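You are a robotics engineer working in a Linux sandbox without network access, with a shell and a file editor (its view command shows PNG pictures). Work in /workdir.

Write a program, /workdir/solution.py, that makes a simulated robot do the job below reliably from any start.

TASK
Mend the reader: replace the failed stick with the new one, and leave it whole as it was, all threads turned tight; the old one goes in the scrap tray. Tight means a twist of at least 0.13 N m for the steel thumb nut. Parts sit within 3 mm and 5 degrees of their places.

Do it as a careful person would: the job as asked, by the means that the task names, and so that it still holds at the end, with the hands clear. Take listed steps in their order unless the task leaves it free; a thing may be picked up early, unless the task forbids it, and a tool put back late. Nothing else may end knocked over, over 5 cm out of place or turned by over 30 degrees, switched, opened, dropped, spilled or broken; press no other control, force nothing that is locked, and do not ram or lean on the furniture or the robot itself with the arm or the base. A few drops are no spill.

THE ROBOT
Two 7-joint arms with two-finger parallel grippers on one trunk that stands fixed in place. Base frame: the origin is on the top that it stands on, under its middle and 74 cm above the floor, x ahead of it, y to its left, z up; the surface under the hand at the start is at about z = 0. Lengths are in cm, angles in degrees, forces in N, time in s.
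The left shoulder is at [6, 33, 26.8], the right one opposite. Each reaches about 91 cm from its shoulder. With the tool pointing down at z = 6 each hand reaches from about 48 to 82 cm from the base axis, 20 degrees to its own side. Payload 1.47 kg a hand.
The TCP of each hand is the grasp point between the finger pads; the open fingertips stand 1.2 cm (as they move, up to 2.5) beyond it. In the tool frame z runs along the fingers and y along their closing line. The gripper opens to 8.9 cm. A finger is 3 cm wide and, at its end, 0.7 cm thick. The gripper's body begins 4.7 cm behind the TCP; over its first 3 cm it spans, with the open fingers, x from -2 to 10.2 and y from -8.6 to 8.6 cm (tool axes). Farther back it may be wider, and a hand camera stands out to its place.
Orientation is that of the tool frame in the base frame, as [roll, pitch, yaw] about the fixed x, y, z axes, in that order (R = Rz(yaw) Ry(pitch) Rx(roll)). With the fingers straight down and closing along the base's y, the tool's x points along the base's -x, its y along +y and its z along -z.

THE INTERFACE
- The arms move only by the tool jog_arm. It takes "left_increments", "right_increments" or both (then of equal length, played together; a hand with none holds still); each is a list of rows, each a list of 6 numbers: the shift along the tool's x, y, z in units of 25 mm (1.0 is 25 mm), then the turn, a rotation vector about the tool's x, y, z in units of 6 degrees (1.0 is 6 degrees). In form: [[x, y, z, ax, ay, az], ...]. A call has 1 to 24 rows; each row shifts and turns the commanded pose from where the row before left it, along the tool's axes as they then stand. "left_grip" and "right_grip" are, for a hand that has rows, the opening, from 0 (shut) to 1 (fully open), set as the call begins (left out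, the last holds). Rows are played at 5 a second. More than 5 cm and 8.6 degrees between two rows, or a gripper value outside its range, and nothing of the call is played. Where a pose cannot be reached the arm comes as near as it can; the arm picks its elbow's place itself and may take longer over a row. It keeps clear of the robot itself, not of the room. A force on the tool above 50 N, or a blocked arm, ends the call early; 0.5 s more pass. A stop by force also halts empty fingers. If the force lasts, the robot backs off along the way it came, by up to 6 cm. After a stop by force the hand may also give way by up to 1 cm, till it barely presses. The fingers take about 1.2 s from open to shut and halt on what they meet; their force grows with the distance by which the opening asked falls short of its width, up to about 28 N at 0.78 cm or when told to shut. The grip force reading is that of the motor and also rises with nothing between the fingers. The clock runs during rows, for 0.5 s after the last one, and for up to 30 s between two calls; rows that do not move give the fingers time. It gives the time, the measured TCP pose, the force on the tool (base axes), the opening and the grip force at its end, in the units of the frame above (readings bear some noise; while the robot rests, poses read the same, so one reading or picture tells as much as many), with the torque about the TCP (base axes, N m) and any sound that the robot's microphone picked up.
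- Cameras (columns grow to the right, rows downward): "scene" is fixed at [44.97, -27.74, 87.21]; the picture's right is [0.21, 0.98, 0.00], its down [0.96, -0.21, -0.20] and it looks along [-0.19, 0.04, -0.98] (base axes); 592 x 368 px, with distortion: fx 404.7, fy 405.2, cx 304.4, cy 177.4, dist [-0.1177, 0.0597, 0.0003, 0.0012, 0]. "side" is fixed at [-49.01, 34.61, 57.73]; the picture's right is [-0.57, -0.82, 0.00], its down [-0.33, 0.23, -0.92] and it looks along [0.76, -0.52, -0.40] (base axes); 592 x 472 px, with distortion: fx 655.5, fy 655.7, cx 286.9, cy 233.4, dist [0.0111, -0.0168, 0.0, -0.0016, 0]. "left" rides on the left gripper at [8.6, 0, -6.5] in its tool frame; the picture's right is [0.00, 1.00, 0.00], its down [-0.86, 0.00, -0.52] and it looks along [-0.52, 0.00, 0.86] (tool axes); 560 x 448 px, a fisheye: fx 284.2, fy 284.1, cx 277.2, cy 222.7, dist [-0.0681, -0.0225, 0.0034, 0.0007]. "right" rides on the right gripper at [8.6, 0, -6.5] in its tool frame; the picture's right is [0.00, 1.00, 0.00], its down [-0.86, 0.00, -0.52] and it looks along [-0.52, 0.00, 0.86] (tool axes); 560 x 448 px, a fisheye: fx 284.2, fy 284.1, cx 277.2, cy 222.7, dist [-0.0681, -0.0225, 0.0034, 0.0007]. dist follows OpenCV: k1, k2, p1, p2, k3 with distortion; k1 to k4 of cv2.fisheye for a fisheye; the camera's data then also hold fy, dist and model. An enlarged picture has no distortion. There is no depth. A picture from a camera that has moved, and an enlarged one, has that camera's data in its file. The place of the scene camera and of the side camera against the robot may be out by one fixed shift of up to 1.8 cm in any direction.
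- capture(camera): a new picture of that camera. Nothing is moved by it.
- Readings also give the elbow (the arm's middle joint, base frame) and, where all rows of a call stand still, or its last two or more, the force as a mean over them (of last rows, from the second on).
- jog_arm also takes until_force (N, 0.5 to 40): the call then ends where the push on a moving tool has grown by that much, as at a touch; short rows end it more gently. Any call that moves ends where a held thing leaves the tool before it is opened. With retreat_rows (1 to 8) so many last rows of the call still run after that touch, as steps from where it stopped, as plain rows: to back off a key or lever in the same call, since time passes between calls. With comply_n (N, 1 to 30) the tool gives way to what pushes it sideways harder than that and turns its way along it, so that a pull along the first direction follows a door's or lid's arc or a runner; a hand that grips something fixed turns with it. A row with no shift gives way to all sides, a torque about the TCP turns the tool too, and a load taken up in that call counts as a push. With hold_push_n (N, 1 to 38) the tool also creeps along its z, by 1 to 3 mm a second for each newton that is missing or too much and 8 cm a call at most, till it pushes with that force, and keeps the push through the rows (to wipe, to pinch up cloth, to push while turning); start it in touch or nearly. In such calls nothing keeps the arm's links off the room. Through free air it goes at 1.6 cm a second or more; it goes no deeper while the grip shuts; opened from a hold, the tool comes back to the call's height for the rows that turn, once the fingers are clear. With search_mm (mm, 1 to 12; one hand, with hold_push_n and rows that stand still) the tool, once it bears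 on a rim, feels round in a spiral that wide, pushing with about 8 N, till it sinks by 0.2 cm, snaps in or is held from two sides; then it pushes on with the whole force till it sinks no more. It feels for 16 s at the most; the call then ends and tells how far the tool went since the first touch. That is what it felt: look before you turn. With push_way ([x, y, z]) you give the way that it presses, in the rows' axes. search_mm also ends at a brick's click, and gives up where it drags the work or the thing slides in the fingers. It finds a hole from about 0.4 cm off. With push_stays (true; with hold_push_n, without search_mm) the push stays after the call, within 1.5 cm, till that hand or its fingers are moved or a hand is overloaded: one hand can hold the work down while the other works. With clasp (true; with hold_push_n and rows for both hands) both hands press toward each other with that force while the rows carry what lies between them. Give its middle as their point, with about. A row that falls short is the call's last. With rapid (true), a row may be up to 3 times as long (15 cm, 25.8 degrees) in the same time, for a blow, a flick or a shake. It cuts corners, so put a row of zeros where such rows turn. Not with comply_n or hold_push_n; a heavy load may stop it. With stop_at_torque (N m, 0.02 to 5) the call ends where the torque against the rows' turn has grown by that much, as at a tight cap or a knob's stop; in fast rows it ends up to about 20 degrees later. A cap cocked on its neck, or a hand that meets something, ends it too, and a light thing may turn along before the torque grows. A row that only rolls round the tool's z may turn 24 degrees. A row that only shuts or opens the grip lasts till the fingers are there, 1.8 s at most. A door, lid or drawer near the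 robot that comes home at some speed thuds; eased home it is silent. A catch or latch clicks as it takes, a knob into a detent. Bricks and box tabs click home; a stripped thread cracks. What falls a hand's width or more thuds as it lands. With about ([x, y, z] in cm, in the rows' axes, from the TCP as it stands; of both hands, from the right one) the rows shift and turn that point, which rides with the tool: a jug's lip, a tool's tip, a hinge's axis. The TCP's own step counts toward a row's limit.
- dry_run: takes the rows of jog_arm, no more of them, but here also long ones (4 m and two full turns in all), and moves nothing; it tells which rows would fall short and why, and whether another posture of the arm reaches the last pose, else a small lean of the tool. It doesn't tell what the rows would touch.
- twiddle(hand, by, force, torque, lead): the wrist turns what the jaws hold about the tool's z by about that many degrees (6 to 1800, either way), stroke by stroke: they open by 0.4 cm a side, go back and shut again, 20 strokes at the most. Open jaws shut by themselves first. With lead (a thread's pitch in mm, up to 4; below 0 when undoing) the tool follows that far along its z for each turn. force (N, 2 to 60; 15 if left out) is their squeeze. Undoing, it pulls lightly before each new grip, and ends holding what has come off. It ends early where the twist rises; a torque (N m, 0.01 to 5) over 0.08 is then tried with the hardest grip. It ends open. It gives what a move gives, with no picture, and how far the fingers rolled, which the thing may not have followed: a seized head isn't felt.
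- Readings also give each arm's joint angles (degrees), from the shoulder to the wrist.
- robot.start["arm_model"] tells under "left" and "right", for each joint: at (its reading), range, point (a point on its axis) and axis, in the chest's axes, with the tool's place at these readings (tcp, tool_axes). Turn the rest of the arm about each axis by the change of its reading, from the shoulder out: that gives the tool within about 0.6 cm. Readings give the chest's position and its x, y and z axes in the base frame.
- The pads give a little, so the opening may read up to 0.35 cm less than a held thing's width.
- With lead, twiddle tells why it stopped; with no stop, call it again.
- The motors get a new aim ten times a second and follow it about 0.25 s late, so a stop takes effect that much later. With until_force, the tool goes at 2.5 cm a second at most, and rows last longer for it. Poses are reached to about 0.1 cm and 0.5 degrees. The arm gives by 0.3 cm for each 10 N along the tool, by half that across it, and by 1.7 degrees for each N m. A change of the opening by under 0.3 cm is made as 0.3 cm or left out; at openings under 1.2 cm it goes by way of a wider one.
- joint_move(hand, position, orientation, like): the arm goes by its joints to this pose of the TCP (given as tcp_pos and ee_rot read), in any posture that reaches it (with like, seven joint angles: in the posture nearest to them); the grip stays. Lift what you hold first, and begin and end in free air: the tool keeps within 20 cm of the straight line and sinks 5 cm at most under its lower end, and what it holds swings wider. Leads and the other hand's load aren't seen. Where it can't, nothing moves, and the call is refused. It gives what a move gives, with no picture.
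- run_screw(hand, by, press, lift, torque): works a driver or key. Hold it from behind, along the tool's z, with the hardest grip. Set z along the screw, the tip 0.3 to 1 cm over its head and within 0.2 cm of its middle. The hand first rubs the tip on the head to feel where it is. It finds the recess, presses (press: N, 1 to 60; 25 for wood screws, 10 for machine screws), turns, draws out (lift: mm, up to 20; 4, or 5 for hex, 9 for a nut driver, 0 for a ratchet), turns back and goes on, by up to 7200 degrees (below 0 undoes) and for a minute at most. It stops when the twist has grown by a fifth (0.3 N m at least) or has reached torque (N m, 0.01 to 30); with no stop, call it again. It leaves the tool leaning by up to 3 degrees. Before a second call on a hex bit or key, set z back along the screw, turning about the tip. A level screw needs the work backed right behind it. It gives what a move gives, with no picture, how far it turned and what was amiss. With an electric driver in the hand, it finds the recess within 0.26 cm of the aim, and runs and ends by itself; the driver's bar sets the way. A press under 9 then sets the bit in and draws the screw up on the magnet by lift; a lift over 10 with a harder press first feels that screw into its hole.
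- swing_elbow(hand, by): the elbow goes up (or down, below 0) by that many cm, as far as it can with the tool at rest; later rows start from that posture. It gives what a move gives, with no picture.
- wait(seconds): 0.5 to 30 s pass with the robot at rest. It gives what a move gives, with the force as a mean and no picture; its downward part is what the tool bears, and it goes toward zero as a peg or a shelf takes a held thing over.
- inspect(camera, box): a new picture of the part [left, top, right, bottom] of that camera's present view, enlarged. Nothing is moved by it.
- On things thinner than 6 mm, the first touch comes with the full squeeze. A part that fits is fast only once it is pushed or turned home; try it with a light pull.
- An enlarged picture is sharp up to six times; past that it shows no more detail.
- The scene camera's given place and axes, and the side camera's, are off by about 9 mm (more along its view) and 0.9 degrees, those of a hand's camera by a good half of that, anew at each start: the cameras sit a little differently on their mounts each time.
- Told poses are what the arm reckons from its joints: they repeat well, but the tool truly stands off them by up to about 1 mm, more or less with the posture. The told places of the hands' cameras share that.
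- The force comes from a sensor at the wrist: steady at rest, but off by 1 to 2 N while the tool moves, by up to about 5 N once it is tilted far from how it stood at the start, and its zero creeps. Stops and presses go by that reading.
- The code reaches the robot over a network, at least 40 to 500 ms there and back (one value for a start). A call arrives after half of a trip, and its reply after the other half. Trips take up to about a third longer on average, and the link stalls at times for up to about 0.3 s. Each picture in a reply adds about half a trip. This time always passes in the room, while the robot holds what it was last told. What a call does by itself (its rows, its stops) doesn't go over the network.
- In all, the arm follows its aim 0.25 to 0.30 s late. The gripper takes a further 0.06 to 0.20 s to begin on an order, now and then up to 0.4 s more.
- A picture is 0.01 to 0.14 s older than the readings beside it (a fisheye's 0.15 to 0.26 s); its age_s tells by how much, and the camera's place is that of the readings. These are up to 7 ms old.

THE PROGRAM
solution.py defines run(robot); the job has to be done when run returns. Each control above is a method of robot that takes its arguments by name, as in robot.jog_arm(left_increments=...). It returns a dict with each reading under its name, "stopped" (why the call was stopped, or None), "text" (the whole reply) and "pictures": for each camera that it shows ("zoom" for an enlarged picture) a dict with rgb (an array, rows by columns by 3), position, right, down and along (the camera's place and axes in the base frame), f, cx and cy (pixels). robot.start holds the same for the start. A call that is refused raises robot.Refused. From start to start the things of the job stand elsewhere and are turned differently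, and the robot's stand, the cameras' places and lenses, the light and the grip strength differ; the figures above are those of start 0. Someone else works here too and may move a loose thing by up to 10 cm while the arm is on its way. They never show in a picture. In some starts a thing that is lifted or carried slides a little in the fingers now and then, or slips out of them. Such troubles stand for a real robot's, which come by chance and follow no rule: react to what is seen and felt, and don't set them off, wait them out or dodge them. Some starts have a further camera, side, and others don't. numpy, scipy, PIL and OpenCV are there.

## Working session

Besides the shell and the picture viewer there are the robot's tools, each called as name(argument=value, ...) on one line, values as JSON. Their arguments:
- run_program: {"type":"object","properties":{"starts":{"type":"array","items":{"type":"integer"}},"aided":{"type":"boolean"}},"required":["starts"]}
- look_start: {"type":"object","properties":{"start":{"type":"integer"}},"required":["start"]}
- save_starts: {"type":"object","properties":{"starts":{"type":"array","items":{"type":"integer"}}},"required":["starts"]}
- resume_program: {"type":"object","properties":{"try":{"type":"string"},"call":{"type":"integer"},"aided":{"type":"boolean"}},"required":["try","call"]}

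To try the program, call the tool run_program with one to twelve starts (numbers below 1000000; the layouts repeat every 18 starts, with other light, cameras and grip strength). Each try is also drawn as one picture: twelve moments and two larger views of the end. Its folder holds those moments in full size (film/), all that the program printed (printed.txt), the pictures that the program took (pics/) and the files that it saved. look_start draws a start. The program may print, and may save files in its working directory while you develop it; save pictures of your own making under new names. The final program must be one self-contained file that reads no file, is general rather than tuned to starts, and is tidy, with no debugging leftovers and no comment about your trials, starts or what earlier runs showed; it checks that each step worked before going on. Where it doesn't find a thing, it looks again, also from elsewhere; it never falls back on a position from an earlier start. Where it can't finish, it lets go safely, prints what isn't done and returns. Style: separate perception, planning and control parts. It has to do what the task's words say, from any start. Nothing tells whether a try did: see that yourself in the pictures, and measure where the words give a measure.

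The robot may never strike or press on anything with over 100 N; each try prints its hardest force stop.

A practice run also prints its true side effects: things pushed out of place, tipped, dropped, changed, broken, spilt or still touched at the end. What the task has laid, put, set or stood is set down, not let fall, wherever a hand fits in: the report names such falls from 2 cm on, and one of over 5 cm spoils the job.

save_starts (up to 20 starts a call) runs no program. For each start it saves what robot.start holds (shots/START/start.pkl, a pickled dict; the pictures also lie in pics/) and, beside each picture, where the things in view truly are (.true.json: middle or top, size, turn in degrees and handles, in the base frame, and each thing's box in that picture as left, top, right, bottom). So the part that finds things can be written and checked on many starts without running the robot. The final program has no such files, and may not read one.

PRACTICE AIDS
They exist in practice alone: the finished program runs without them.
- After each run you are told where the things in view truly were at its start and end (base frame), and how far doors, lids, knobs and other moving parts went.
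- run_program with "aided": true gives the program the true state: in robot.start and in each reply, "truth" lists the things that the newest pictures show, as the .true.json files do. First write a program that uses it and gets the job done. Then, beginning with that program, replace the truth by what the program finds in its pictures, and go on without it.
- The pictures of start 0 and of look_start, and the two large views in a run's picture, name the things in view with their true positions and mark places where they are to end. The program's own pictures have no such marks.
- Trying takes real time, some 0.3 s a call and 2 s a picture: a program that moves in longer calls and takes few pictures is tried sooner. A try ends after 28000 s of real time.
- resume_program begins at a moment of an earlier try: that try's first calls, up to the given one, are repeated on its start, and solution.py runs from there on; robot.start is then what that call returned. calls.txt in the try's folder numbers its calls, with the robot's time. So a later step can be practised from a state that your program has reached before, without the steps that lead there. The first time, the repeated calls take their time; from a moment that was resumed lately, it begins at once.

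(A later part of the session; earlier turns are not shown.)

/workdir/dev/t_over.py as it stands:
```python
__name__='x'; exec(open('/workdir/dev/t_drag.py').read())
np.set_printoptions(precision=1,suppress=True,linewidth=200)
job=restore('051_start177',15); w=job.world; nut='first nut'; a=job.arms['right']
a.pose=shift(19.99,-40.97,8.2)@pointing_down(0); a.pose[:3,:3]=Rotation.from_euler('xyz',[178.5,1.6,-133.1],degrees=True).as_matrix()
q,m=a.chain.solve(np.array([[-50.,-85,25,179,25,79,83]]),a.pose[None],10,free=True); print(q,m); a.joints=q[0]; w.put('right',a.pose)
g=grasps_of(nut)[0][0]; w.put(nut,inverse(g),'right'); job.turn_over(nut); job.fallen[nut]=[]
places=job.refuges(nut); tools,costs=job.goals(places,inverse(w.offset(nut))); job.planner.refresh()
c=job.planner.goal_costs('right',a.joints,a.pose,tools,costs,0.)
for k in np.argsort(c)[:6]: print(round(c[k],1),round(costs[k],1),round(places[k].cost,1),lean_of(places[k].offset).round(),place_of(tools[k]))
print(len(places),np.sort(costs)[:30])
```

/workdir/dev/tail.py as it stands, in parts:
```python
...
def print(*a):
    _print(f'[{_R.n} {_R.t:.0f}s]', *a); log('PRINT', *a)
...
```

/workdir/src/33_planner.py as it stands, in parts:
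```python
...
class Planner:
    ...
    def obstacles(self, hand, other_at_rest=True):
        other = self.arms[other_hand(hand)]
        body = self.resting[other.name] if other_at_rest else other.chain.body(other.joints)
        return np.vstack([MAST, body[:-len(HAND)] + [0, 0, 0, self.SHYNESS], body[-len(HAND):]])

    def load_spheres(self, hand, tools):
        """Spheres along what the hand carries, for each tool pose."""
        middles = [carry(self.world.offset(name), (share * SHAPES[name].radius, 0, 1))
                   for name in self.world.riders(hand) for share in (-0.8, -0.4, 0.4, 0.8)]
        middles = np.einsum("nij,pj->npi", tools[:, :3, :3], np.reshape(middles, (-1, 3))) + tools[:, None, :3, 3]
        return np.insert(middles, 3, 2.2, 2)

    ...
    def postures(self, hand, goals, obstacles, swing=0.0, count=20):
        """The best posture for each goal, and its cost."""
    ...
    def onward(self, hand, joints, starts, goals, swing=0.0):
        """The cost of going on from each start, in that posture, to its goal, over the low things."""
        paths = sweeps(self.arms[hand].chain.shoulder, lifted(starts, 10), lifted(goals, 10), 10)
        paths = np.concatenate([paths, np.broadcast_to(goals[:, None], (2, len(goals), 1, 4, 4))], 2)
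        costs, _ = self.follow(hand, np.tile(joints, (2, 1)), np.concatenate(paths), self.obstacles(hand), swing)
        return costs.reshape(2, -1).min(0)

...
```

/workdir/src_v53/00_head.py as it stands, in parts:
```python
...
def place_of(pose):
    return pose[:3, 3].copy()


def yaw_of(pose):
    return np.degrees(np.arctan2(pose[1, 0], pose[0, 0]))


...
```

```bash
cd /workdir && cat >> dev/t_over.py <<'EOF'
P=job.planner; ks=np.argsort(costs)[:8]
j,cc=P.postures('right',tools[ks],P.obstacles('right')); on=P.onward('right',np.tile(a.joints,(8,1)),np.tile(a.pose,(8,1,1)),tools[ks])
for i,k in enumerate(ks): print(place_of(tools[k]),yaw_of(tools[k]).round(),j[i].round(),cc[i].round(1),on[i].round(1))
print(P.load_spheres('right',tools[ks[:1]]))
EOF
python3 dev/t_over.py | tail -14
```

```text
26.3 4.2 4.2 180.0 [ 26.5 -20.4   2.8]
223 [  4.    4.2   4.4   4.5   4.6   4.6   4.7   4.8   4.9   5.1   5.3   5.5   5.7   5.9   6.3   6.5   6.9   7.    7.    7.1   7.2   7.6   7.6   7.8   7.8 103.  103.2 103.4 103.5 103.6]
[ 38.5 -21.9   2.8] -133.0 [ 18.   2.   1. 155.  -0.  23. 152.] 14.8 52.5
[ 26.5 -20.4   2.8] -73.0 [ 84. -32. -69. 171. -57.  36. 143.] 15.8 88.5
[ 26.5 -20.4   2.8] 107.0 [ 64. -21. -43. 174. -34.  26. -53.] 16.0 65.5
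[ 31.  -20.4   2.8] -133.0 [ 14.  -9.  15. 167.   6.  22. 156.] 28.9 54.4
[ 38.5 -21.9   2.8] 167.0 [   4.    2.   15.  155.   -1.   23. -147.] 28.6 55.4
[ 38.5 -21.9   2.8] 47.0 [ 20.   2.  -1. 155.   0.  23. -28.] 14.8 254.4
[ 37.  -20.4   2.8] -73.0 [ 24.   0.  -2. 157.   0.  23.  95.] 28.6 221.1
[ 38.5 -21.9   2.8] -13.0 [ 23.   2.  -4. 155.   0.  23.  32.] 28.6 233.7
[[[ 37.9 -22.5   0.1   2.2]
  [ 38.2 -22.2   0.1   2.2]
  [ 38.8 -21.6   0.1   2.2]
  [ 39.  -21.3   0.1   2.2]]]
```

run_program(starts=[195,213,178,179,180,181,182,183,184,185,186,187])

```text
start 195: the program ran to its end; ended at 2272 s after 1160 calls; force stops 0; side effects: none; picture: runs/053_start195/film.png
truly, at the start (base frame, cm): reader base middle [25.6, -34.8, 2.0], turned -134.0 degrees; heat sink middle [25.6, -34.8, 3.1], turned -134.0 degrees; fan hood middle [25.6, -34.8, 3.8], turned -134.0 degrees; new stick middle [33.8, -61.1, 0.4], turned 8.0 degrees; steel thumb nut middle [31.1, -29.0, 3.5], turned -134.0 degrees; steel thumb nut middle [20.1, -40.6, 3.5], turned -134.0 degrees; scrap tray top [17.9, -53.9, 0.4], turned 96.0 degrees; side panel middle [47.1, -8.3, 5.8], turned -90.0 degrees; side panel middle [43.5, -8.3, 5.8], turned -90.0 degrees; side panel holder middle [45.0, -8.3, 0.8], turned -90.0 degrees; red thumb nut middle [33.5, -0.3, 0.6], turned -90.0 degrees; red thumb nut middle [33.5, -5.8, 0.6], turned -90.0 degrees; controller card middle [25.5, 0.9, 4.3], turned -90.0 degrees; dust filter middle [25.5, -5.9, 4.0], turned -90.0 degrees; red thumb nut middle [33.5, -11.3, 0.6], turned -90.0 degrees; cache module middle [25.5, -2.5, 2.4], turned -90.0 degrees
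truly, at the end (base frame, cm): reader base middle [27.1, -36.5, 2.0], turned -129.0 degrees; heat sink middle [27.1, -36.6, 3.1], turned -129.0 degrees; fan hood middle [23.8, -33.2, 2.4], turned -129.0 degrees; new stick middle [26.8, -36.8, 1.8], turned -39.0 degrees; retaining plug middle [29.7, -33.3, 1.8], turned -159.0 degrees; steel thumb nut middle [22.1, -24.8, 0.6], turned 14.0 degrees; steel thumb nut middle [22.1, -20.3, 0.6], turned -33.0 degrees; failed stick middle [17.9, -53.9, 0.8], turned -175.0 degrees; scrap tray top [17.9, -53.9, 0.4], turned 96.0 degrees
== 0 [0 0s] find the reader, the new stick and the tray
== 1 [59 137s] take the first nut off
== 2 [190 397s] take the second nut off
== 3 [321 657s] take the hood off
== 4 [337 690s] take the heat sink off
[348 720s] Trouble: the heat sink slipped out of the fingers; looking for it.
== 5 [386 834s] look into the reader
== 6 [395 865s] pull the plug
== 7 [431 947s] put the plug aside
== 8 [440 963s] draw the old stick from its socket
== 9 [489 1058s] put the old stick in the tray
== 10 [524 1135s] lay the new stick in
== 11 [550 1190s] push the new stick home
[579 1241s] Trouble: the left arm falls short; beginning the step again.
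== 11 [582 1248s] push the new stick home
== 12 [651 1410s] push the plug in
== 13 [691 1493s] put the heat sink on
== 14 [711 1539s] put the hood on
[870 1807s] Trouble: the reader is nowhere to be seen; beginning the step again.
== 14 [871 1811s] put the hood on
[1011 2030s] Trouble: the reader is nowhere to be seen; beginning the step again.
== 14 [1012 2034s] put the hood on
[1156 2259s] Could not put the hood on: the reader is nowhere to be seen.
[1160 2272s] Not done: put the hood on; put the first nut on; tighten the first nut; put the second nut on; tighten the second nut; check the work.
END calls 1160 sim 2272 real 3123 cpu 211

start 213: the program ran to its end; ended at 1901 s after 914 calls; force stops 0; side effects: none; picture: runs/053_start213/film.png
truly, at the start (base frame, cm): reader base middle [25.6, -34.8, 2.0], turned -134.0 degrees; heat sink middle [25.6, -34.8, 3.1], turned -134.0 degrees; fan hood middle [25.6, -34.8, 3.8], turned -134.0 degrees; new stick middle [33.8, -61.1, 0.4], turned 8.0 degrees; steel thumb nut middle [31.1, -29.0, 3.5], turned -134.0 degrees; steel thumb nut middle [20.1, -40.6, 3.5], turned -134.0 degrees; scrap tray top [17.9, -53.9, 0.4], turned 96.0 degrees; side panel middle [43.5, -8.3, 5.8], turned -90.0 degrees; side panel middle [47.1, -8.3, 5.8], turned -90.0 degrees; scrap tray middle [17.9, -53.9, 1.1], turned 96.0 degrees; controller card middle [25.5, 0.9, 4.3], turned -90.0 degrees; dust filter middle [25.5, -5.9, 4.0], turned -90.0 degrees; red thumb nut middle [33.5, -5.8, 0.6], turned -90.0 degrees; side panel holder middle [45.0, -8.3, 0.8], turned -90.0 degrees; red thumb nut middle [33.5, -0.3, 0.6], turned -90.0 degrees; cache module middle [25.5, -2.5, 2.4], turned -90.0 degrees
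truly, at the end (base frame, cm): reader base middle [25.6, -35.1, 2.0], turned -133.0 degrees; heat sink middle [25.6, -35.2, 3.1], turned -133.0 degrees; fan hood middle [25.6, -35.2, 3.8], turned -133.0 degrees; new stick middle [25.4, -35.4, 1.8], turned -43.0 degrees; steel thumb nut middle [31.1, -29.3, 3.5], turned -42.0 degrees; steel thumb nut middle [20.2, -41.0, 3.5], turned 134.0 degrees; failed stick middle [18.0, -54.2, 0.8], turned -175.0 degrees; scrap tray top [17.9, -53.9, 0.4], turned 96.0 degrees
== 0 [0 0s] find the reader, the new stick and the tray
== 1 [76 166s] take the first nut off
== 2 [203 407s] take the second nut off
== 3 [335 669s] take the hood off
== 4 [356 719s] take the heat sink off
== 5 [380 777s] look into the reader
== 6 [395 819s] pull the plug
== 7 [424 888s] put the plug aside
== 8 [434 903s] draw the old stick from its socket
== 9 [487 1021s] put the old stick in the tray
== 10 [513 1082s] lay the new stick in
== 11 [532 1120s] push the new stick home
== 12 [579 1209s] push the plug in
== 13 [607 1259s] put the heat sink on
== 14 [625 1296s] put the hood on
== 15 [651 1355s] put the first nut on
== 16 [671 1400s] tighten the first nut
== 17 [775 1602s] put the second nut on
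== 18 [799 1661s] tighten the second nut
== 19 [904 1863s] check the work
[914 1901s] The reader is mended.
END calls 914 sim 1901 real 2808 cpu 85

start 178: the program ran to its end; ended at 1711 s after 848 calls; force stops 0; side effects: none; picture: runs/053_start178/film.png
truly, at the start (base frame, cm): reader base middle [32.4, -2.9, 2.0], turned -121.0 degrees; heat sink middle [32.4, -2.9, 3.1], turned -121.0 degrees; fan hood middle [32.4, -2.9, 3.8], turned -121.0 degrees; new stick middle [16.4, -21.3, 0.4], turned 38.0 degrees; steel thumb nut middle [36.6, 3.9, 3.5], turned -121.0 degrees; steel thumb nut middle [28.3, -9.7, 3.5], turned -121.0 degrees; scrap tray top [30.0, -23.3, 0.4], turned -90.0 degrees; reader leaflet middle [57.1, -14.8, 13.3], turned -84.0 degrees; side panel middle [42.1, 26.7, 5.8], turned -90.0 degrees; side panel middle [38.5, 26.7, 5.8], turned -90.0 degrees; scrap tray middle [30.0, -23.3, 1.1], turned -90.0 degrees; red thumb nut middle [28.5, 18.2, 0.6], turned -90.0 degrees; side panel holder middle [40.0, 26.7, 0.8], turned -90.0 degrees; red thumb nut middle [28.5, 23.7, 0.6], turned -90.0 degrees; backup cell middle [19.5, 19.2, 2.5], turned -90.0 degrees; red thumb nut middle [28.5, 29.2, 0.6], turned -90.0 degrees
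truly, at the end (base frame, cm): reader base middle [32.6, -3.0, 2.0], turned -123.0 degrees; heat sink middle [32.7, -3.0, 3.1], turned -123.0 degrees; fan hood middle [32.7, -3.0, 3.8], turned -123.0 degrees; new stick middle [32.4, -3.3, 1.8], turned -33.0 degrees; steel thumb nut middle [37.0, 3.7, 3.5], turned -98.0 degrees; steel thumb nut middle [28.3, -9.7, 3.5], turned -3.0 degrees; failed stick middle [30.0, -23.4, 0.8], turned -180.0 degrees; scrap tray top [30.0, -23.3, 0.4], turned -90.0 degrees
== 0 [0 0s] find the reader, the new stick and the tray
== 1 [62 151s] take the first nut off
== 2 [188 390s] take the second nut off
== 3 [312 622s] take the hood off
== 4 [328 656s] take the heat sink off
== 5 [343 686s] look into the reader
== 6 [346 690s] pull the plug
== 7 [387 794s] put the plug aside
== 8 [396 812s] draw the old stick from its socket
== 9 [443 910s] put the old stick in the tray
== 10 [462 947s] lay the new stick in
== 11 [483 987s] push the new stick home
== 12 [528 1085s] push the plug in
== 13 [559 1147s] put the heat sink on
== 14 [576 1180s] put the hood on
== 15 [597 1219s] put the first nut on
== 16 [615 1251s] tighten the first nut
== 17 [719 1454s] put the second nut on
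== 18 [741 1496s] tighten the second nut
== 19 [843 1694s] check the work
[848 1711s] The reader is mended.
END calls 848 sim 1711 real 2627 cpu 74

start 179: the program ran to its end; ended at 1751 s after 855 calls; force stops 0; side effects: none; picture: runs/053_start179/film.png
truly, at the start (base frame, cm): reader base middle [36.8, -5.4, 2.0], turned -69.0 degrees; heat sink middle [36.8, -5.4, 3.1], turned -69.0 degrees; fan hood middle [36.8, -5.4, 3.8], turned -69.0 degrees; new stick middle [22.9, -25.4, 0.4], turned 39.0 degrees; steel thumb nut middle [34.0, 2.1, 3.5], turned -69.0 degrees; steel thumb nut middle [39.6, -12.9, 3.5], turned -69.0 degrees; failed stick middle [36.9, -5.7, 1.8], turned 21.0 degrees; scrap tray top [19.3, -7.9, 0.4], turned 111.0 degrees; side panel middle [43.5, 21.7, 5.8], turned -90.0 degrees; side panel middle [47.1, 21.7, 5.8], turned -90.0 degrees; red thumb nut middle [33.5, 13.2, 0.6], turned -90.0 degrees; backup cell middle [24.5, 14.2, 2.5], turned -90.0 degrees; red thumb nut middle [33.5, 18.7, 0.6], turned -90.0 degrees; case fan middle [25.5, 20.7, 2.9], turned -90.0 degrees; side panel holder middle [45.0, 21.7, 0.8], turned -90.0 degrees; dust filter middle [25.5, 24.1, 4.0], turned -90.0 degrees
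truly, at the end (base frame, cm): reader base middle [36.8, -5.4, 2.0], turned -70.0 degrees; heat sink middle [36.8, -5.5, 3.1], turned -70.0 degrees; fan hood middle [36.9, -5.3, 3.8], turned -70.0 degrees; new stick middle [36.9, -5.7, 1.8], turned 20.0 degrees; steel thumb nut middle [34.0, 2.1, 3.5], turned 22.0 degrees; steel thumb nut middle [39.6, -12.9, 3.5], turned -43.0 degrees; failed stick middle [19.2, -7.5, 0.8], turned -159.0 degrees; scrap tray top [19.3, -7.9, 0.4], turned 111.0 degrees
== 0 [0 0s] find the reader, the new stick and the tray
== 1 [52 114s] take the first nut off
== 2 [179 368s] take the second nut off
== 3 [303 601s] take the hood off
== 4 [319 635s] take the heat sink off
== 5 [335 669s] look into the reader
== 6 [338 673s] pull the plug
== 7 [375 760s] put the plug aside
== 8 [407 831s] draw the old stick from its socket
== 9 [449 912s] put the old stick in the tray
== 10 [468 950s] lay the new stick in
== 11 [498 1024s] push the new stick home
== 12 [542 1118s] push the plug in
== 13 [571 1174s] put the heat sink on
== 14 [588 1209s] put the hood on
== 15 [605 1244s] put the first nut on
== 16 [623 1276s] tighten the first nut
== 17 [727 1490s] put the second nut on
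== 18 [746 1523s] tighten the second nut
== 19 [850 1735s] check the work
[855 1751s] The reader is mended.
END calls 855 sim 1751 real 2790 cpu 68

start 180: the program ran to its end; ended at 1019 s after 502 calls; force stops 0; side effects: none; picture: runs/053_start180/film.png
truly, at the start (base frame, cm): reader base middle [30.0, -15.5, 2.0], turned -44.0 degrees; heat sink middle [30.0, -15.5, 3.1], turned -44.0 degrees; fan hood middle [30.0, -15.5, 3.8], turned -44.0 degrees; new stick middle [17.3, -32.2, 0.4], turned 3.0 degrees; retaining plug middle [26.9, -12.6, 1.8], turned -44.0 degrees; steel thumb nut middle [24.2, -10.0, 3.5], turned -44.0 degrees; steel thumb nut middle [35.8, -21.0, 3.5], turned -44.0 degrees; failed stick middle [30.2, -15.8, 1.8], turned 46.0 degrees; scrap tray top [31.2, -35.6, 0.4], turned 91.0 degrees; side panel middle [43.5, 16.7, 5.8], turned -90.0 degrees; side panel middle [47.1, 16.7, 5.8], turned -90.0 degrees; reader leaflet middle [58.5, -18.2, 13.3], turned -76.0 degrees; red thumb nut middle [33.5, 8.2, 0.6], turned -90.0 degrees; scrap tray middle [31.2, -35.6, 1.1], turned 91.0 degrees; backup cell middle [24.5, 9.2, 2.5], turned -90.0 degrees; red thumb nut middle [33.5, 13.7, 0.6], turned -90.0 degrees
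truly, at the end (base frame, cm): reader base middle [29.9, -15.5, 2.0], turned -44.0 degrees; heat sink middle [34.0, 0.5, 0.9], turned -43.0 degrees; fan hood middle [20.5, 2.0, 1.2], turned -44.0 degrees; new stick middle [17.3, -32.2, 0.4], turned 3.0 degrees; retaining plug middle [25.0, -23.4, 1.3], turned -163.0 degrees; steel thumb nut middle [45.9, -22.1, 0.6], turned -71.0 degrees; steel thumb nut middle [25.1, -23.5, 0.6], turned 109.0 degrees; failed stick middle [31.3, -35.7, 0.8], turned -179.0 degrees; scrap tray top [31.2, -35.6, 0.4], turned 91.0 degrees
95 908s] Trouble: no hand reaches there; trying another way.
[495 908s] Trouble: no hand reaches there; trying another way.
[495 908s] Trouble: no hand reaches there; trying another way.
[495 908s] Trouble: no hand reaches there; trying another way.
[495 908s] Trouble: no hand reaches there; trying another way.
[495 908s] Trouble: no hand reaches there; trying another way.
[495 908s] Trouble: the new stick does not go into its place; beginning the step again.
== 10 [497 943s] lay the new stick in
[497 943s] Trouble: no hand reaches there; trying another way.
[497 943s] Trouble: no hand reaches there; trying another way.
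[497 943s] Trouble: no hand reaches there; trying another way.
[497 943s] Trouble: no hand reaches there; trying another way.
[497 943s] Trouble: no hand reaches there; trying another way.
[497 943s] Trouble: no hand reaches there; trying another way.
[497 943s] Trouble: no hand reaches there; trying another way.
[497 943s] Trouble: no hand reaches there; trying another way.
[497 943s] Trouble: no hand reaches there; trying another way.
[497 943s] Trouble: no hand reaches there; trying another way.
[497 943s] Trouble: no hand reaches there; trying another way.
[497 943s] Trouble: no hand reaches there; trying another way.
[497 943s] Trouble: the new stick does not go into its place; beginning the step again.
== 10 [498 974s] lay the new stick in
[498 974s] Trouble: no hand reaches there; trying another way.
[498 974s] Trouble: no hand reaches there; trying another way.
[498 974s] Trouble: no hand reaches there; trying another way.
[498 974s] Trouble: no hand reaches there; trying another way.
[498 974s] Trouble: no hand reaches there; trying another way.
[498 974s] Trouble: no hand reaches there; trying another way.
[498 974s] Trouble: no hand reaches there; trying another way.
[498 974s] Trouble: no hand reaches there; trying another way.
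[498 974s] Trouble: no hand reaches there; trying another way.
[498 974s] Trouble: no hand reaches there; trying another way.
[498 974s] Trouble: no hand reaches there; trying another way.
[498 974s] Trouble: no hand reaches there; trying another way.
[498 974s] Could not lay the new stick in: the new stick does not go into its place.
[502 1018s] Not done: lay the new stick in; push the new stick home; push the plug in; put the heat sink on; put the hood on; put the first nut on; tighten the first nut; put the second nut on; tighten the second nut; check the work.
END calls 502 sim 1018 real 1679 cpu 218

start 181: the program ran to its end; ended at 1571 s after 852 calls; force stops 0; side effects: none; picture: runs/053_start181/film.png
truly, at the start (base frame, cm): reader base middle [32.9, -3.1, 2.0], turned -117.0 degrees; heat sink middle [32.9, -3.1, 3.1], turned -117.0 degrees; fan hood middle [32.9, -3.1, 3.8], turned -117.0 degrees; new stick middle [20.9, -22.6, 0.4], turned -9.0 degrees; steel thumb nut middle [36.5, 4.0, 3.5], turned -117.0 degrees; steel thumb nut middle [29.2, -10.2, 3.5], turned -117.0 degrees; scrap tray top [30.0, -23.3, 0.4], turned -90.0 degrees; side panel middle [38.5, 26.7, 5.8], turned -90.0 degrees; side panel middle [42.1, 26.7, 5.8], turned -90.0 degrees; scrap tray middle [30.0, -23.3, 1.1], turned -90.0 degrees; red thumb nut middle [28.5, 18.2, 0.6], turned -90.0 degrees; side panel holder middle [40.0, 26.7, 0.8], turned -90.0 degrees; red thumb nut middle [28.5, 23.7, 0.6], turned -90.0 degrees; backup cell middle [19.5, 19.2, 2.5], turned -90.0 degrees; reader leaflet middle [61.6, -15.6, 13.3], turned -91.0 degrees; case fan middle [20.5, 25.7, 2.9], turned -90.0 degrees
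truly, at the end (base frame, cm): reader base middle [32.9, -3.2, 2.0], turned -118.0 degrees; heat sink middle [32.8, -3.2, 3.1], turned -118.0 degrees; fan hood middle [32.9, -3.2, 3.8], turned -118.0 degrees; new stick middle [32.7, -3.5, 1.8], turned -28.0 degrees; steel thumb nut middle [36.6, 3.9, 3.5], turned 150.0 degrees; steel thumb nut middle [29.2, -10.3, 3.5], turned 2.0 degrees; failed stick middle [30.1, -23.3, 0.8], turned -179.0 degrees; scrap tray top [30.0, -23.3, 0.4], turned -90.0 degrees
== 0 [0 0s] find the reader, the new stick and the tray
== 1 [62 131s] take the first nut off
== 2 [188 352s] take the second nut off
== 3 [320 574s] take the hood off
== 4 [336 605s] take the heat sink off
== 5 [352 634s] look into the reader
== 6 [355 638s] pull the plug
== 7 [391 713s] put the plug aside
== 8 [404 736s] draw the old stick from its socket
== 9 [447 809s] put the old stick in the tray
== 10 [466 842s] lay the new stick in
== 11 [488 895s] push the new stick home
== 12 [535 988s] push the plug in
== 13 [565 1043s] put the heat sink on
== 14 [583 1075s] put the hood on
== 15 [605 1111s] put the first nut on
== 16 [623 1139s] tighten the first nut
== 17 [727 1333s] put the second nut on
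== 18 [746 1368s] tighten the second nut
== 19 [847 1556s] check the work
[852 1571s] The reader is mended.
END calls 852 sim 1571 real 2501 cpu 70

start 182: the program ran to its end; ended at 1523 s after 836 calls; force stops 0; side effects: none; picture: runs/053_start182/film.png
truly, at the start (base frame, cm): reader base middle [29.4, -1.4, 2.0], turned -131.0 degrees; heat sink middle [29.4, -1.4, 3.1], turned -131.0 degrees; fan hood middle [29.4, -1.4, 3.8], turned -131.0 degrees; new stick middle [13.7, -14.3, 0.4], turned 26.0 degrees; steel thumb nut middle [34.6, 4.6, 3.5], turned -131.0 degrees; steel thumb nut middle [24.2, -7.5, 3.5], turned -131.0 degrees; scrap tray top [30.0, -23.3, 0.4], turned -90.0 degrees; side panel middle [38.5, 26.7, 5.8], turned -90.0 degrees; side panel middle [42.1, 26.7, 5.8], turned -90.0 degrees; scrap tray middle [30.0, -23.3, 1.1], turned -90.0 degrees; red thumb nut middle [28.5, 18.2, 0.6], turned -90.0 degrees; side panel holder middle [40.0, 26.7, 0.8], turned -90.0 degrees; red thumb nut middle [28.5, 23.7, 0.6], turned -90.0 degrees; backup cell middle [19.5, 19.2, 2.5], turned -90.0 degrees; reader leaflet middle [59.4, -4.2, 13.3], turned -83.0 degrees; case fan middle [20.5, 25.7, 2.9], turned -90.0 degrees
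truly, at the end (base frame, cm): reader base middle [29.4, -1.4, 2.0], turned -131.0 degrees; heat sink middle [29.4, -1.4, 3.1], turned -132.0 degrees; fan hood middle [29.4, -1.4, 3.8], turned -131.0 degrees; new stick middle [29.2, -1.7, 1.8], turned -41.0 degrees; steel thumb nut middle [34.7, 4.6, 3.5], turned -37.0 degrees; steel thumb nut middle [24.2, -7.5, 3.5], turned -131.0 degrees; failed stick middle [30.0, -23.5, 0.8], turned 0.0 degrees; scrap tray top [30.0, -23.3, 0.4], turned -90.0 degrees
== 0 [0 0s] find the reader, the new stick and the tray
== 1 [52 107s] take the first nut off
== 2 [178 328s] take the second nut off
== 3 [302 540s] take the hood off
== 4 [317 569s] take the heat sink off
== 5 [333 597s] look into the reader
== 6 [336 601s] pull the plug
== 7 [376 696s] put the plug aside
== 8 [386 712s] draw the old stick from its socket
== 9 [429 785s] put the old stick in the tray
== 10 [447 815s] lay the new stick in
== 11 [465 844s] push the new stick home
== 12 [511 933s] push the plug in
== 13 [539 978s] put the heat sink on
== 14 [556 1007s] put the hood on
== 15 [573 1035s] put the first nut on
== 16 [591 1062s] tighten the first nut
== 17 [693 1247s] put the second nut on
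== 18 [727 1323s] tighten the second nut
== 19 [831 1507s] check the work
[836 1522s] The reader is mended.
END calls 836 sim 1522 real 2417 cpu 69

start 183: the program ran to its end; ended at 1506 s after 836 calls; force stops 0; side effects: none; picture: runs/053_start183/film.png
truly, at the start (base frame, cm): reader base middle [25.8, 5.0, 2.0], turned -93.0 degrees; heat sink middle [25.8, 5.0, 3.1], turned -93.0 degrees; fan hood middle [25.8, 5.0, 3.8], turned -93.0 degrees; new stick middle [22.4, -21.6, 0.4], turned 33.0 degrees; steel thumb nut middle [26.2, 13.0, 3.5], turned -93.0 degrees; steel thumb nut middle [25.4, -3.0, 3.5], turned -93.0 degrees; scrap tray top [10.8, -18.5, 0.4], turned -55.0 degrees; side panel middle [42.1, 26.7, 5.8], turned -90.0 degrees; side panel middle [38.5, 26.7, 5.8], turned -90.0 degrees; side panel holder middle [40.0, 26.7, 0.8], turned -90.0 degrees; red thumb nut middle [28.5, 18.2, 0.6], turned -90.0 degrees; red thumb nut middle [28.5, 23.7, 0.6], turned -90.0 degrees; reader leaflet middle [59.9, 3.1, 13.3], turned -86.0 degrees; red thumb nut middle [28.5, 29.2, 0.6], turned -90.0 degrees; dust filter middle [20.5, 29.1, 4.0], turned -90.0 degrees; case fan middle [20.5, 25.7, 2.9], turned -90.0 degrees
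truly, at the end (base frame, cm): reader base middle [25.9, 5.3, 2.0], turned -94.0 degrees; heat sink middle [25.9, 5.3, 3.1], turned -94.0 degrees; fan hood middle [26.0, 5.3, 3.8], turned -94.0 degrees; new stick middle [25.9, 4.9, 1.8], turned -4.0 degrees; steel thumb nut middle [26.4, 13.3, 3.5], turned -34.0 degrees; steel thumb nut middle [25.4, -2.7, 3.5], turned 57.0 degrees; failed stick middle [11.1, -18.7, 0.8], turned -145.0 degrees; scrap tray top [10.8, -18.5, 0.4], turned -55.0 degrees
== 0 [0 0s] find the reader, the new stick and the tray
== 1 [62 132s] take the first nut off
== 2 [188 344s] take the second nut off
== 3 [313 552s] take the hood off
== 4 [329 583s] take the heat sink off
== 5 [345 613s] look into the reader
== 6 [348 616s] pull the plug
== 7 [382 692s] put the plug aside
== 8 [392 708s] draw the old stick from its socket
== 9 [438 795s] put the old stick in the tray
== 10 [457 828s] lay the new stick in
== 11 [479 865s] push the new stick home
== 12 [522 950s] push the plug in
== 13 [550 1000s] put the heat sink on
== 14 [568 1030s] put the hood on
== 15 [586 1063s] put the first nut on
== 16 [605 1092s] tighten the first nut
== 17 [707 1274s] put the second nut on
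== 18 [730 1312s] tighten the second nut
== 19 [831 1492s] check the work
[836 1506s] The reader is mended.
END calls 836 sim 1506 real 2448 cpu 72

start 184: the program ran to its end; ended at 3011 s after 1470 calls; force stops 0; side effects: none; picture: runs/053_start184/film.png
truly, at the start (base frame, cm): reader base middle [30.1, 5.2, 2.0], turned -92.0 degrees; heat sink middle [30.1, 5.2, 3.1], turned -92.0 degrees; fan hood middle [30.1, 5.2, 3.8], turned -92.0 degrees; new stick middle [12.5, -11.9, 0.4], turned -13.0 degrees; steel thumb nut middle [30.3, 13.2, 3.5], turned -92.0 degrees; steel thumb nut middle [29.8, -2.8, 3.5], turned -92.0 degrees; scrap tray top [30.2, -12.1, 0.4], turned 2.0 degrees; side panel middle [38.5, 26.7, 5.8], turned -90.0 degrees; reader leaflet middle [56.2, -15.0, 13.3], turned -85.0 degrees; side panel middle [42.1, 26.7, 5.8], turned -90.0 degrees; scrap tray middle [30.2, -12.1, 1.1], turned 2.0 degrees; red thumb nut middle [28.5, 18.2, 0.6], turned -90.0 degrees; red thumb nut middle [28.5, 23.7, 0.6], turned -90.0 degrees; side panel holder middle [40.0, 26.7, 0.8], turned -90.0 degrees; dust filter middle [20.5, 29.1, 4.0], turned -90.0 degrees; case fan middle [20.5, 25.7, 2.9], turned -90.0 degrees
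truly, at the end (base frame, cm): reader base middle [30.1, 5.2, 2.0], turned -91.0 degrees; heat sink middle [30.1, 5.2, 3.1], turned -92.0 degrees; fan hood middle [30.1, 5.3, 3.8], turned -91.0 degrees; new stick middle [30.1, 4.9, 1.8], turned -1.0 degrees; steel thumb nut middle [30.3, 13.2, 3.5], turned 117.0 degrees; steel thumb nut middle [29.9, -2.8, 3.5], turned 2.0 degrees; failed stick middle [30.4, -12.1, 0.8], turned -88.0 degrees; scrap tray top [30.2, -12.1, 0.4], turned 2.0 degrees
== 0 [0 0s] find the reader, the new stick and the tray
== 1 [52 108s] take the first nut off
== 2 [178 330s] take the second nut off
== 3 [302 536s] take the hood off
== 4 [319 569s] take the heat sink off
== 5 [335 599s] look into the reader
== 6 [338 603s] pull the plug
== 7 [372 676s] put the plug aside
[375 682s] Trouble: the plug slipped out of the fingers; looking for it.
[716 1497s] Trouble: the plug does not go into its place; beginning the step again.
== 7 [717 1501s] put the plug aside
[982 2105s] Trouble: the plug is not where it fell; looking for it.
== 8 [1026 2221s] draw the old stick from its socket
== 9 [1070 2293s] put the old stick in the tray
== 10 [1088 2323s] lay the new stick in
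== 11 [1105 2354s] push the new stick home
== 12 [1153 2447s] push the plug in
== 13 [1182 2495s] put the heat sink on
== 14 [1199 2525s] put the hood on
== 15 [1223 2570s] put the first nut on
== 16 [1241 2599s] tighten the first nut
== 17 [1345 2784s] put the second nut on
== 18 [1363 2812s] tighten the second nut
== 19 [1465 2997s] check the work
[1470 3011s] The reader is mended.
END calls 1470 sim 3011 real 4385 cpu 490

start 185: the program ran to its end; ended at 2215 s after 914 calls; force stops 0; side effects: none; picture: runs/053_start185/film.png
truly, at the start (base frame, cm): reader base middle [21.0, -3.7, 2.0], turned -110.0 degrees; heat sink middle [21.0, -3.7, 3.1], turned -110.0 degrees; fan hood middle [21.0, -3.7, 3.8], turned -110.0 degrees; new stick middle [21.9, -29.5, 0.4], turned -24.0 degrees; steel thumb nut middle [23.7, 3.8, 3.5], turned -110.0 degrees; steel thumb nut middle [18.3, -11.2, 3.5], turned -110.0 degrees; scrap tray top [35.0, -22.6, 0.4], turned -149.0 degrees; reader leaflet middle [58.6, -18.4, 13.3], turned -90.0 degrees; side panel middle [47.1, 21.7, 5.8], turned -90.0 degrees; side panel middle [43.5, 21.7, 5.8], turned -90.0 degrees; side panel holder middle [45.0, 21.7, 0.8], turned -90.0 degrees; red thumb nut middle [33.5, 13.2, 0.6], turned -90.0 degrees; scrap tray middle [35.0, -22.6, 1.1], turned -149.0 degrees; red thumb nut middle [33.5, 18.7, 0.6], turned -90.0 degrees; red thumb nut middle [33.5, 24.2, 0.6], turned -90.0 degrees; backup cell middle [24.5, 14.2, 2.5], turned -90.0 degrees
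truly, at the end (base frame, cm): reader base middle [20.9, -3.6, 2.0], turned -110.0 degrees; heat sink middle [20.8, -3.5, 3.1], turned -110.0 degrees; fan hood middle [20.9, -3.5, 3.8], turned -110.0 degrees; new stick middle [20.8, -3.9, 1.8], turned -20.0 degrees; steel thumb nut middle [23.6, 3.9, 3.5], turned 2.0 degrees; steel thumb nut middle [18.2, -11.1, 3.5], turned -4.0 degrees; failed stick middle [35.1, -22.5, 0.8], turned 121.0 degrees; scrap tray top [35.0, -22.6, 0.4], turned -149.0 degrees
== 0 [0 0s] find the reader, the new stick and the tray
== 1 [52 132s] take the first nut off
== 2 [179 424s] take the second nut off
== 3 [303 690s] take the hood off
== 4 [318 727s] take the heat sink off
== 5 [334 764s] look into the reader
== 6 [337 770s] pull the plug
== 7 [376 880s] put the plug aside
== 8 [386 904s] draw the old stick from its socket
== 9 [429 1006s] put the old stick in the tray
== 10 [449 1057s] lay the new stick in
[506 1225s] Trouble: no hand reaches there; trying another way.
[506 1225s] Trouble: no hand reaches there; trying another way.
== 11 [551 1358s] push the new stick home
== 12 [594 1459s] push the plug in
== 13 [622 1532s] put the heat sink on
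== 14 [639 1570s] put the hood on
== 15 [658 1614s] put the first nut on
== 16 [681 1664s] tighten the first nut
== 17 [785 1906s] put the second nut on
== 18 [807 1954s] tighten the second nut
== 19 [909 2196s] check the work
[914 2214s] The reader is mended.
END calls 914 sim 2214 real 3261 cpu 100

start 186: the program ran to its end; ended at 1726 s after 874 calls; force stops 0; side effects: none; picture: runs/053_start186/film.png
truly, at the start (base frame, cm): reader base middle [18.1, 5.8, 2.0], turned -55.0 degrees; heat sink middle [18.1, 5.8, 3.1], turned -55.0 degrees; fan hood middle [18.1, 5.8, 3.8], turned -55.0 degrees; new stick middle [12.8, -19.3, 0.4], turned 9.0 degrees; steel thumb nut middle [13.5, 12.3, 3.5], turned -55.0 degrees; steel thumb nut middle [22.7, -0.8, 3.5], turned -55.0 degrees; failed stick middle [18.3, 5.5, 1.8], turned 35.0 degrees; scrap tray top [30.6, -15.4, 0.4], turned -32.0 degrees; side panel middle [38.5, 26.7, 5.8], turned -90.0 degrees; side panel middle [42.1, 26.7, 5.8], turned -90.0 degrees; side panel holder middle [40.0, 26.7, 0.8], turned -90.0 degrees; reader leaflet middle [55.8, -6.3, 13.3], turned -91.0 degrees; red thumb nut middle [28.5, 23.7, 0.6], turned -90.0 degrees; red thumb nut middle [28.5, 18.2, 0.6], turned -90.0 degrees; scrap tray middle [30.6, -15.4, 1.1], turned -32.0 degrees; red thumb nut middle [28.5, 29.2, 0.6], turned -90.0 degrees
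truly, at the end (base frame, cm): reader base middle [18.2, 5.8, 2.0], turned -56.0 degrees; heat sink middle [18.3, 5.8, 3.1], turned -56.0 degrees; fan hood middle [18.2, 5.9, 3.8], turned -56.0 degrees; new stick middle [18.3, 5.6, 1.8], turned 34.0 degrees; steel thumb nut middle [13.6, 12.4, 3.5], turned -39.0 degrees; steel thumb nut middle [22.7, -0.8, 3.5], turned -78.0 degrees; failed stick middle [30.5, -15.3, 0.8], turned -121.0 degrees; scrap tray top [30.6, -15.4, 0.4], turned -32.0 degrees
== 0 [0 0s] find the reader, the new stick and the tray
== 1 [52 114s] take the first nut off
== 2 [178 351s] take the second nut off
== 3 [303 580s] take the hood off
== 4 [320 616s] take the heat sink off
== 5 [335 648s] look into the reader
== 6 [339 656s] pull the plug
== 7 [373 735s] put the plug aside
== 8 [385 764s] draw the old stick from its socket
== 9 [435 863s] put the old stick in the tray
== 10 [454 899s] lay the new stick in
== 11 [479 963s] push the new stick home
== 12 [524 1049s] push the plug in
== 13 [551 1100s] put the heat sink on
== 14 [568 1131s] put the hood on
== 15 [590 1179s] put the first nut on
[600 1198s] Trouble: the first nut slipped out of the fingers; looking for it.
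== 16 [633 1247s] tighten the first nut
== 17 [740 1460s] put the second nut on
== 18 [765 1516s] tighten the second nut
== 19 [869 1710s] check the work
[874 1726s] The reader is mended.
END calls 874 sim 1726 real 2701 cpu 84

start 187: the program ran to its end; ended at 1641 s after 835 calls; force stops 0; side effects: none; picture: runs/053_start187/film.png
truly, at the start (base frame, cm): reader base middle [36.9, -3.7, 2.0], turned -64.0 degrees; heat sink middle [36.9, -3.7, 3.1], turned -64.0 degrees; fan hood middle [36.9, -3.7, 3.8], turned -64.0 degrees; new stick middle [34.5, -24.7, 0.4], turned 27.0 degrees; steel thumb nut middle [33.4, 3.5, 3.5], turned -64.0 degrees; steel thumb nut middle [40.5, -10.8, 3.5], turned -64.0 degrees; failed stick middle [37.1, -3.9, 1.8], turned 26.0 degrees; scrap tray top [15.9, -14.6, 0.4], turned 4.0 degrees; side panel middle [43.5, 26.7, 5.8], turned -90.0 degrees; side panel middle [47.1, 26.7, 5.8], turned -90.0 degrees; red thumb nut middle [33.5, 18.2, 0.6], turned -90.0 degrees; side panel holder middle [45.0, 26.7, 0.8], turned -90.0 degrees; red thumb nut middle [33.5, 23.7, 0.6], turned -90.0 degrees; backup cell middle [24.5, 19.2, 2.5], turned -90.0 degrees; red thumb nut middle [33.5, 29.2, 0.6], turned -90.0 degrees; case fan middle [25.5, 25.7, 2.9], turned -90.0 degrees
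truly, at the end (base frame, cm): reader base middle [37.0, -3.7, 2.0], turned -64.0 degrees; heat sink middle [37.0, -3.6, 3.1], turned -64.0 degrees; fan hood middle [37.0, -3.6, 3.8], turned -64.0 degrees; new stick middle [37.1, -4.0, 1.8], turned 26.0 degrees; steel thumb nut middle [33.4, 3.5, 3.5], turned 29.0 degrees; steel thumb nut middle [40.6, -10.8, 3.5], turned -12.0 degrees; failed stick middle [15.9, -14.6, 0.8], turned 94.0 degrees; scrap tray top [15.9, -14.6, 0.4], turned 4.0 degrees
== 0 [0 0s] find the reader, the new stick and the tray
== 1 [52 112s] take the first nut off
== 2 [178 356s] take the second nut off
== 3 [302 580s] take the hood off
== 4 [320 621s] take the heat sink off
== 5 [336 653s] look into the reader
== 6 [339 657s] pull the plug
== 7 [374 733s] put the plug aside
== 8 [386 763s] draw the old stick from its socket
== 9 [431 853s] put the old stick in the tray
== 10 [456 905s] lay the new stick in
== 11 [473 938s] push the new stick home
== 12 [519 1033s] push the plug in
== 13 [548 1089s] put the heat sink on
== 14 [565 1122s] put the hood on
== 15 [583 1158s] put the first nut on
== 16 [605 1196s] tighten the first nut
== 17 [709 1394s] put the second nut on
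== 18 [728 1426s] tighten the second nut
== 19 [830 1625s] check the work
[835 1640s] The reader is mended.
END calls 835 sim 1640 real 2572 cpu 69
```

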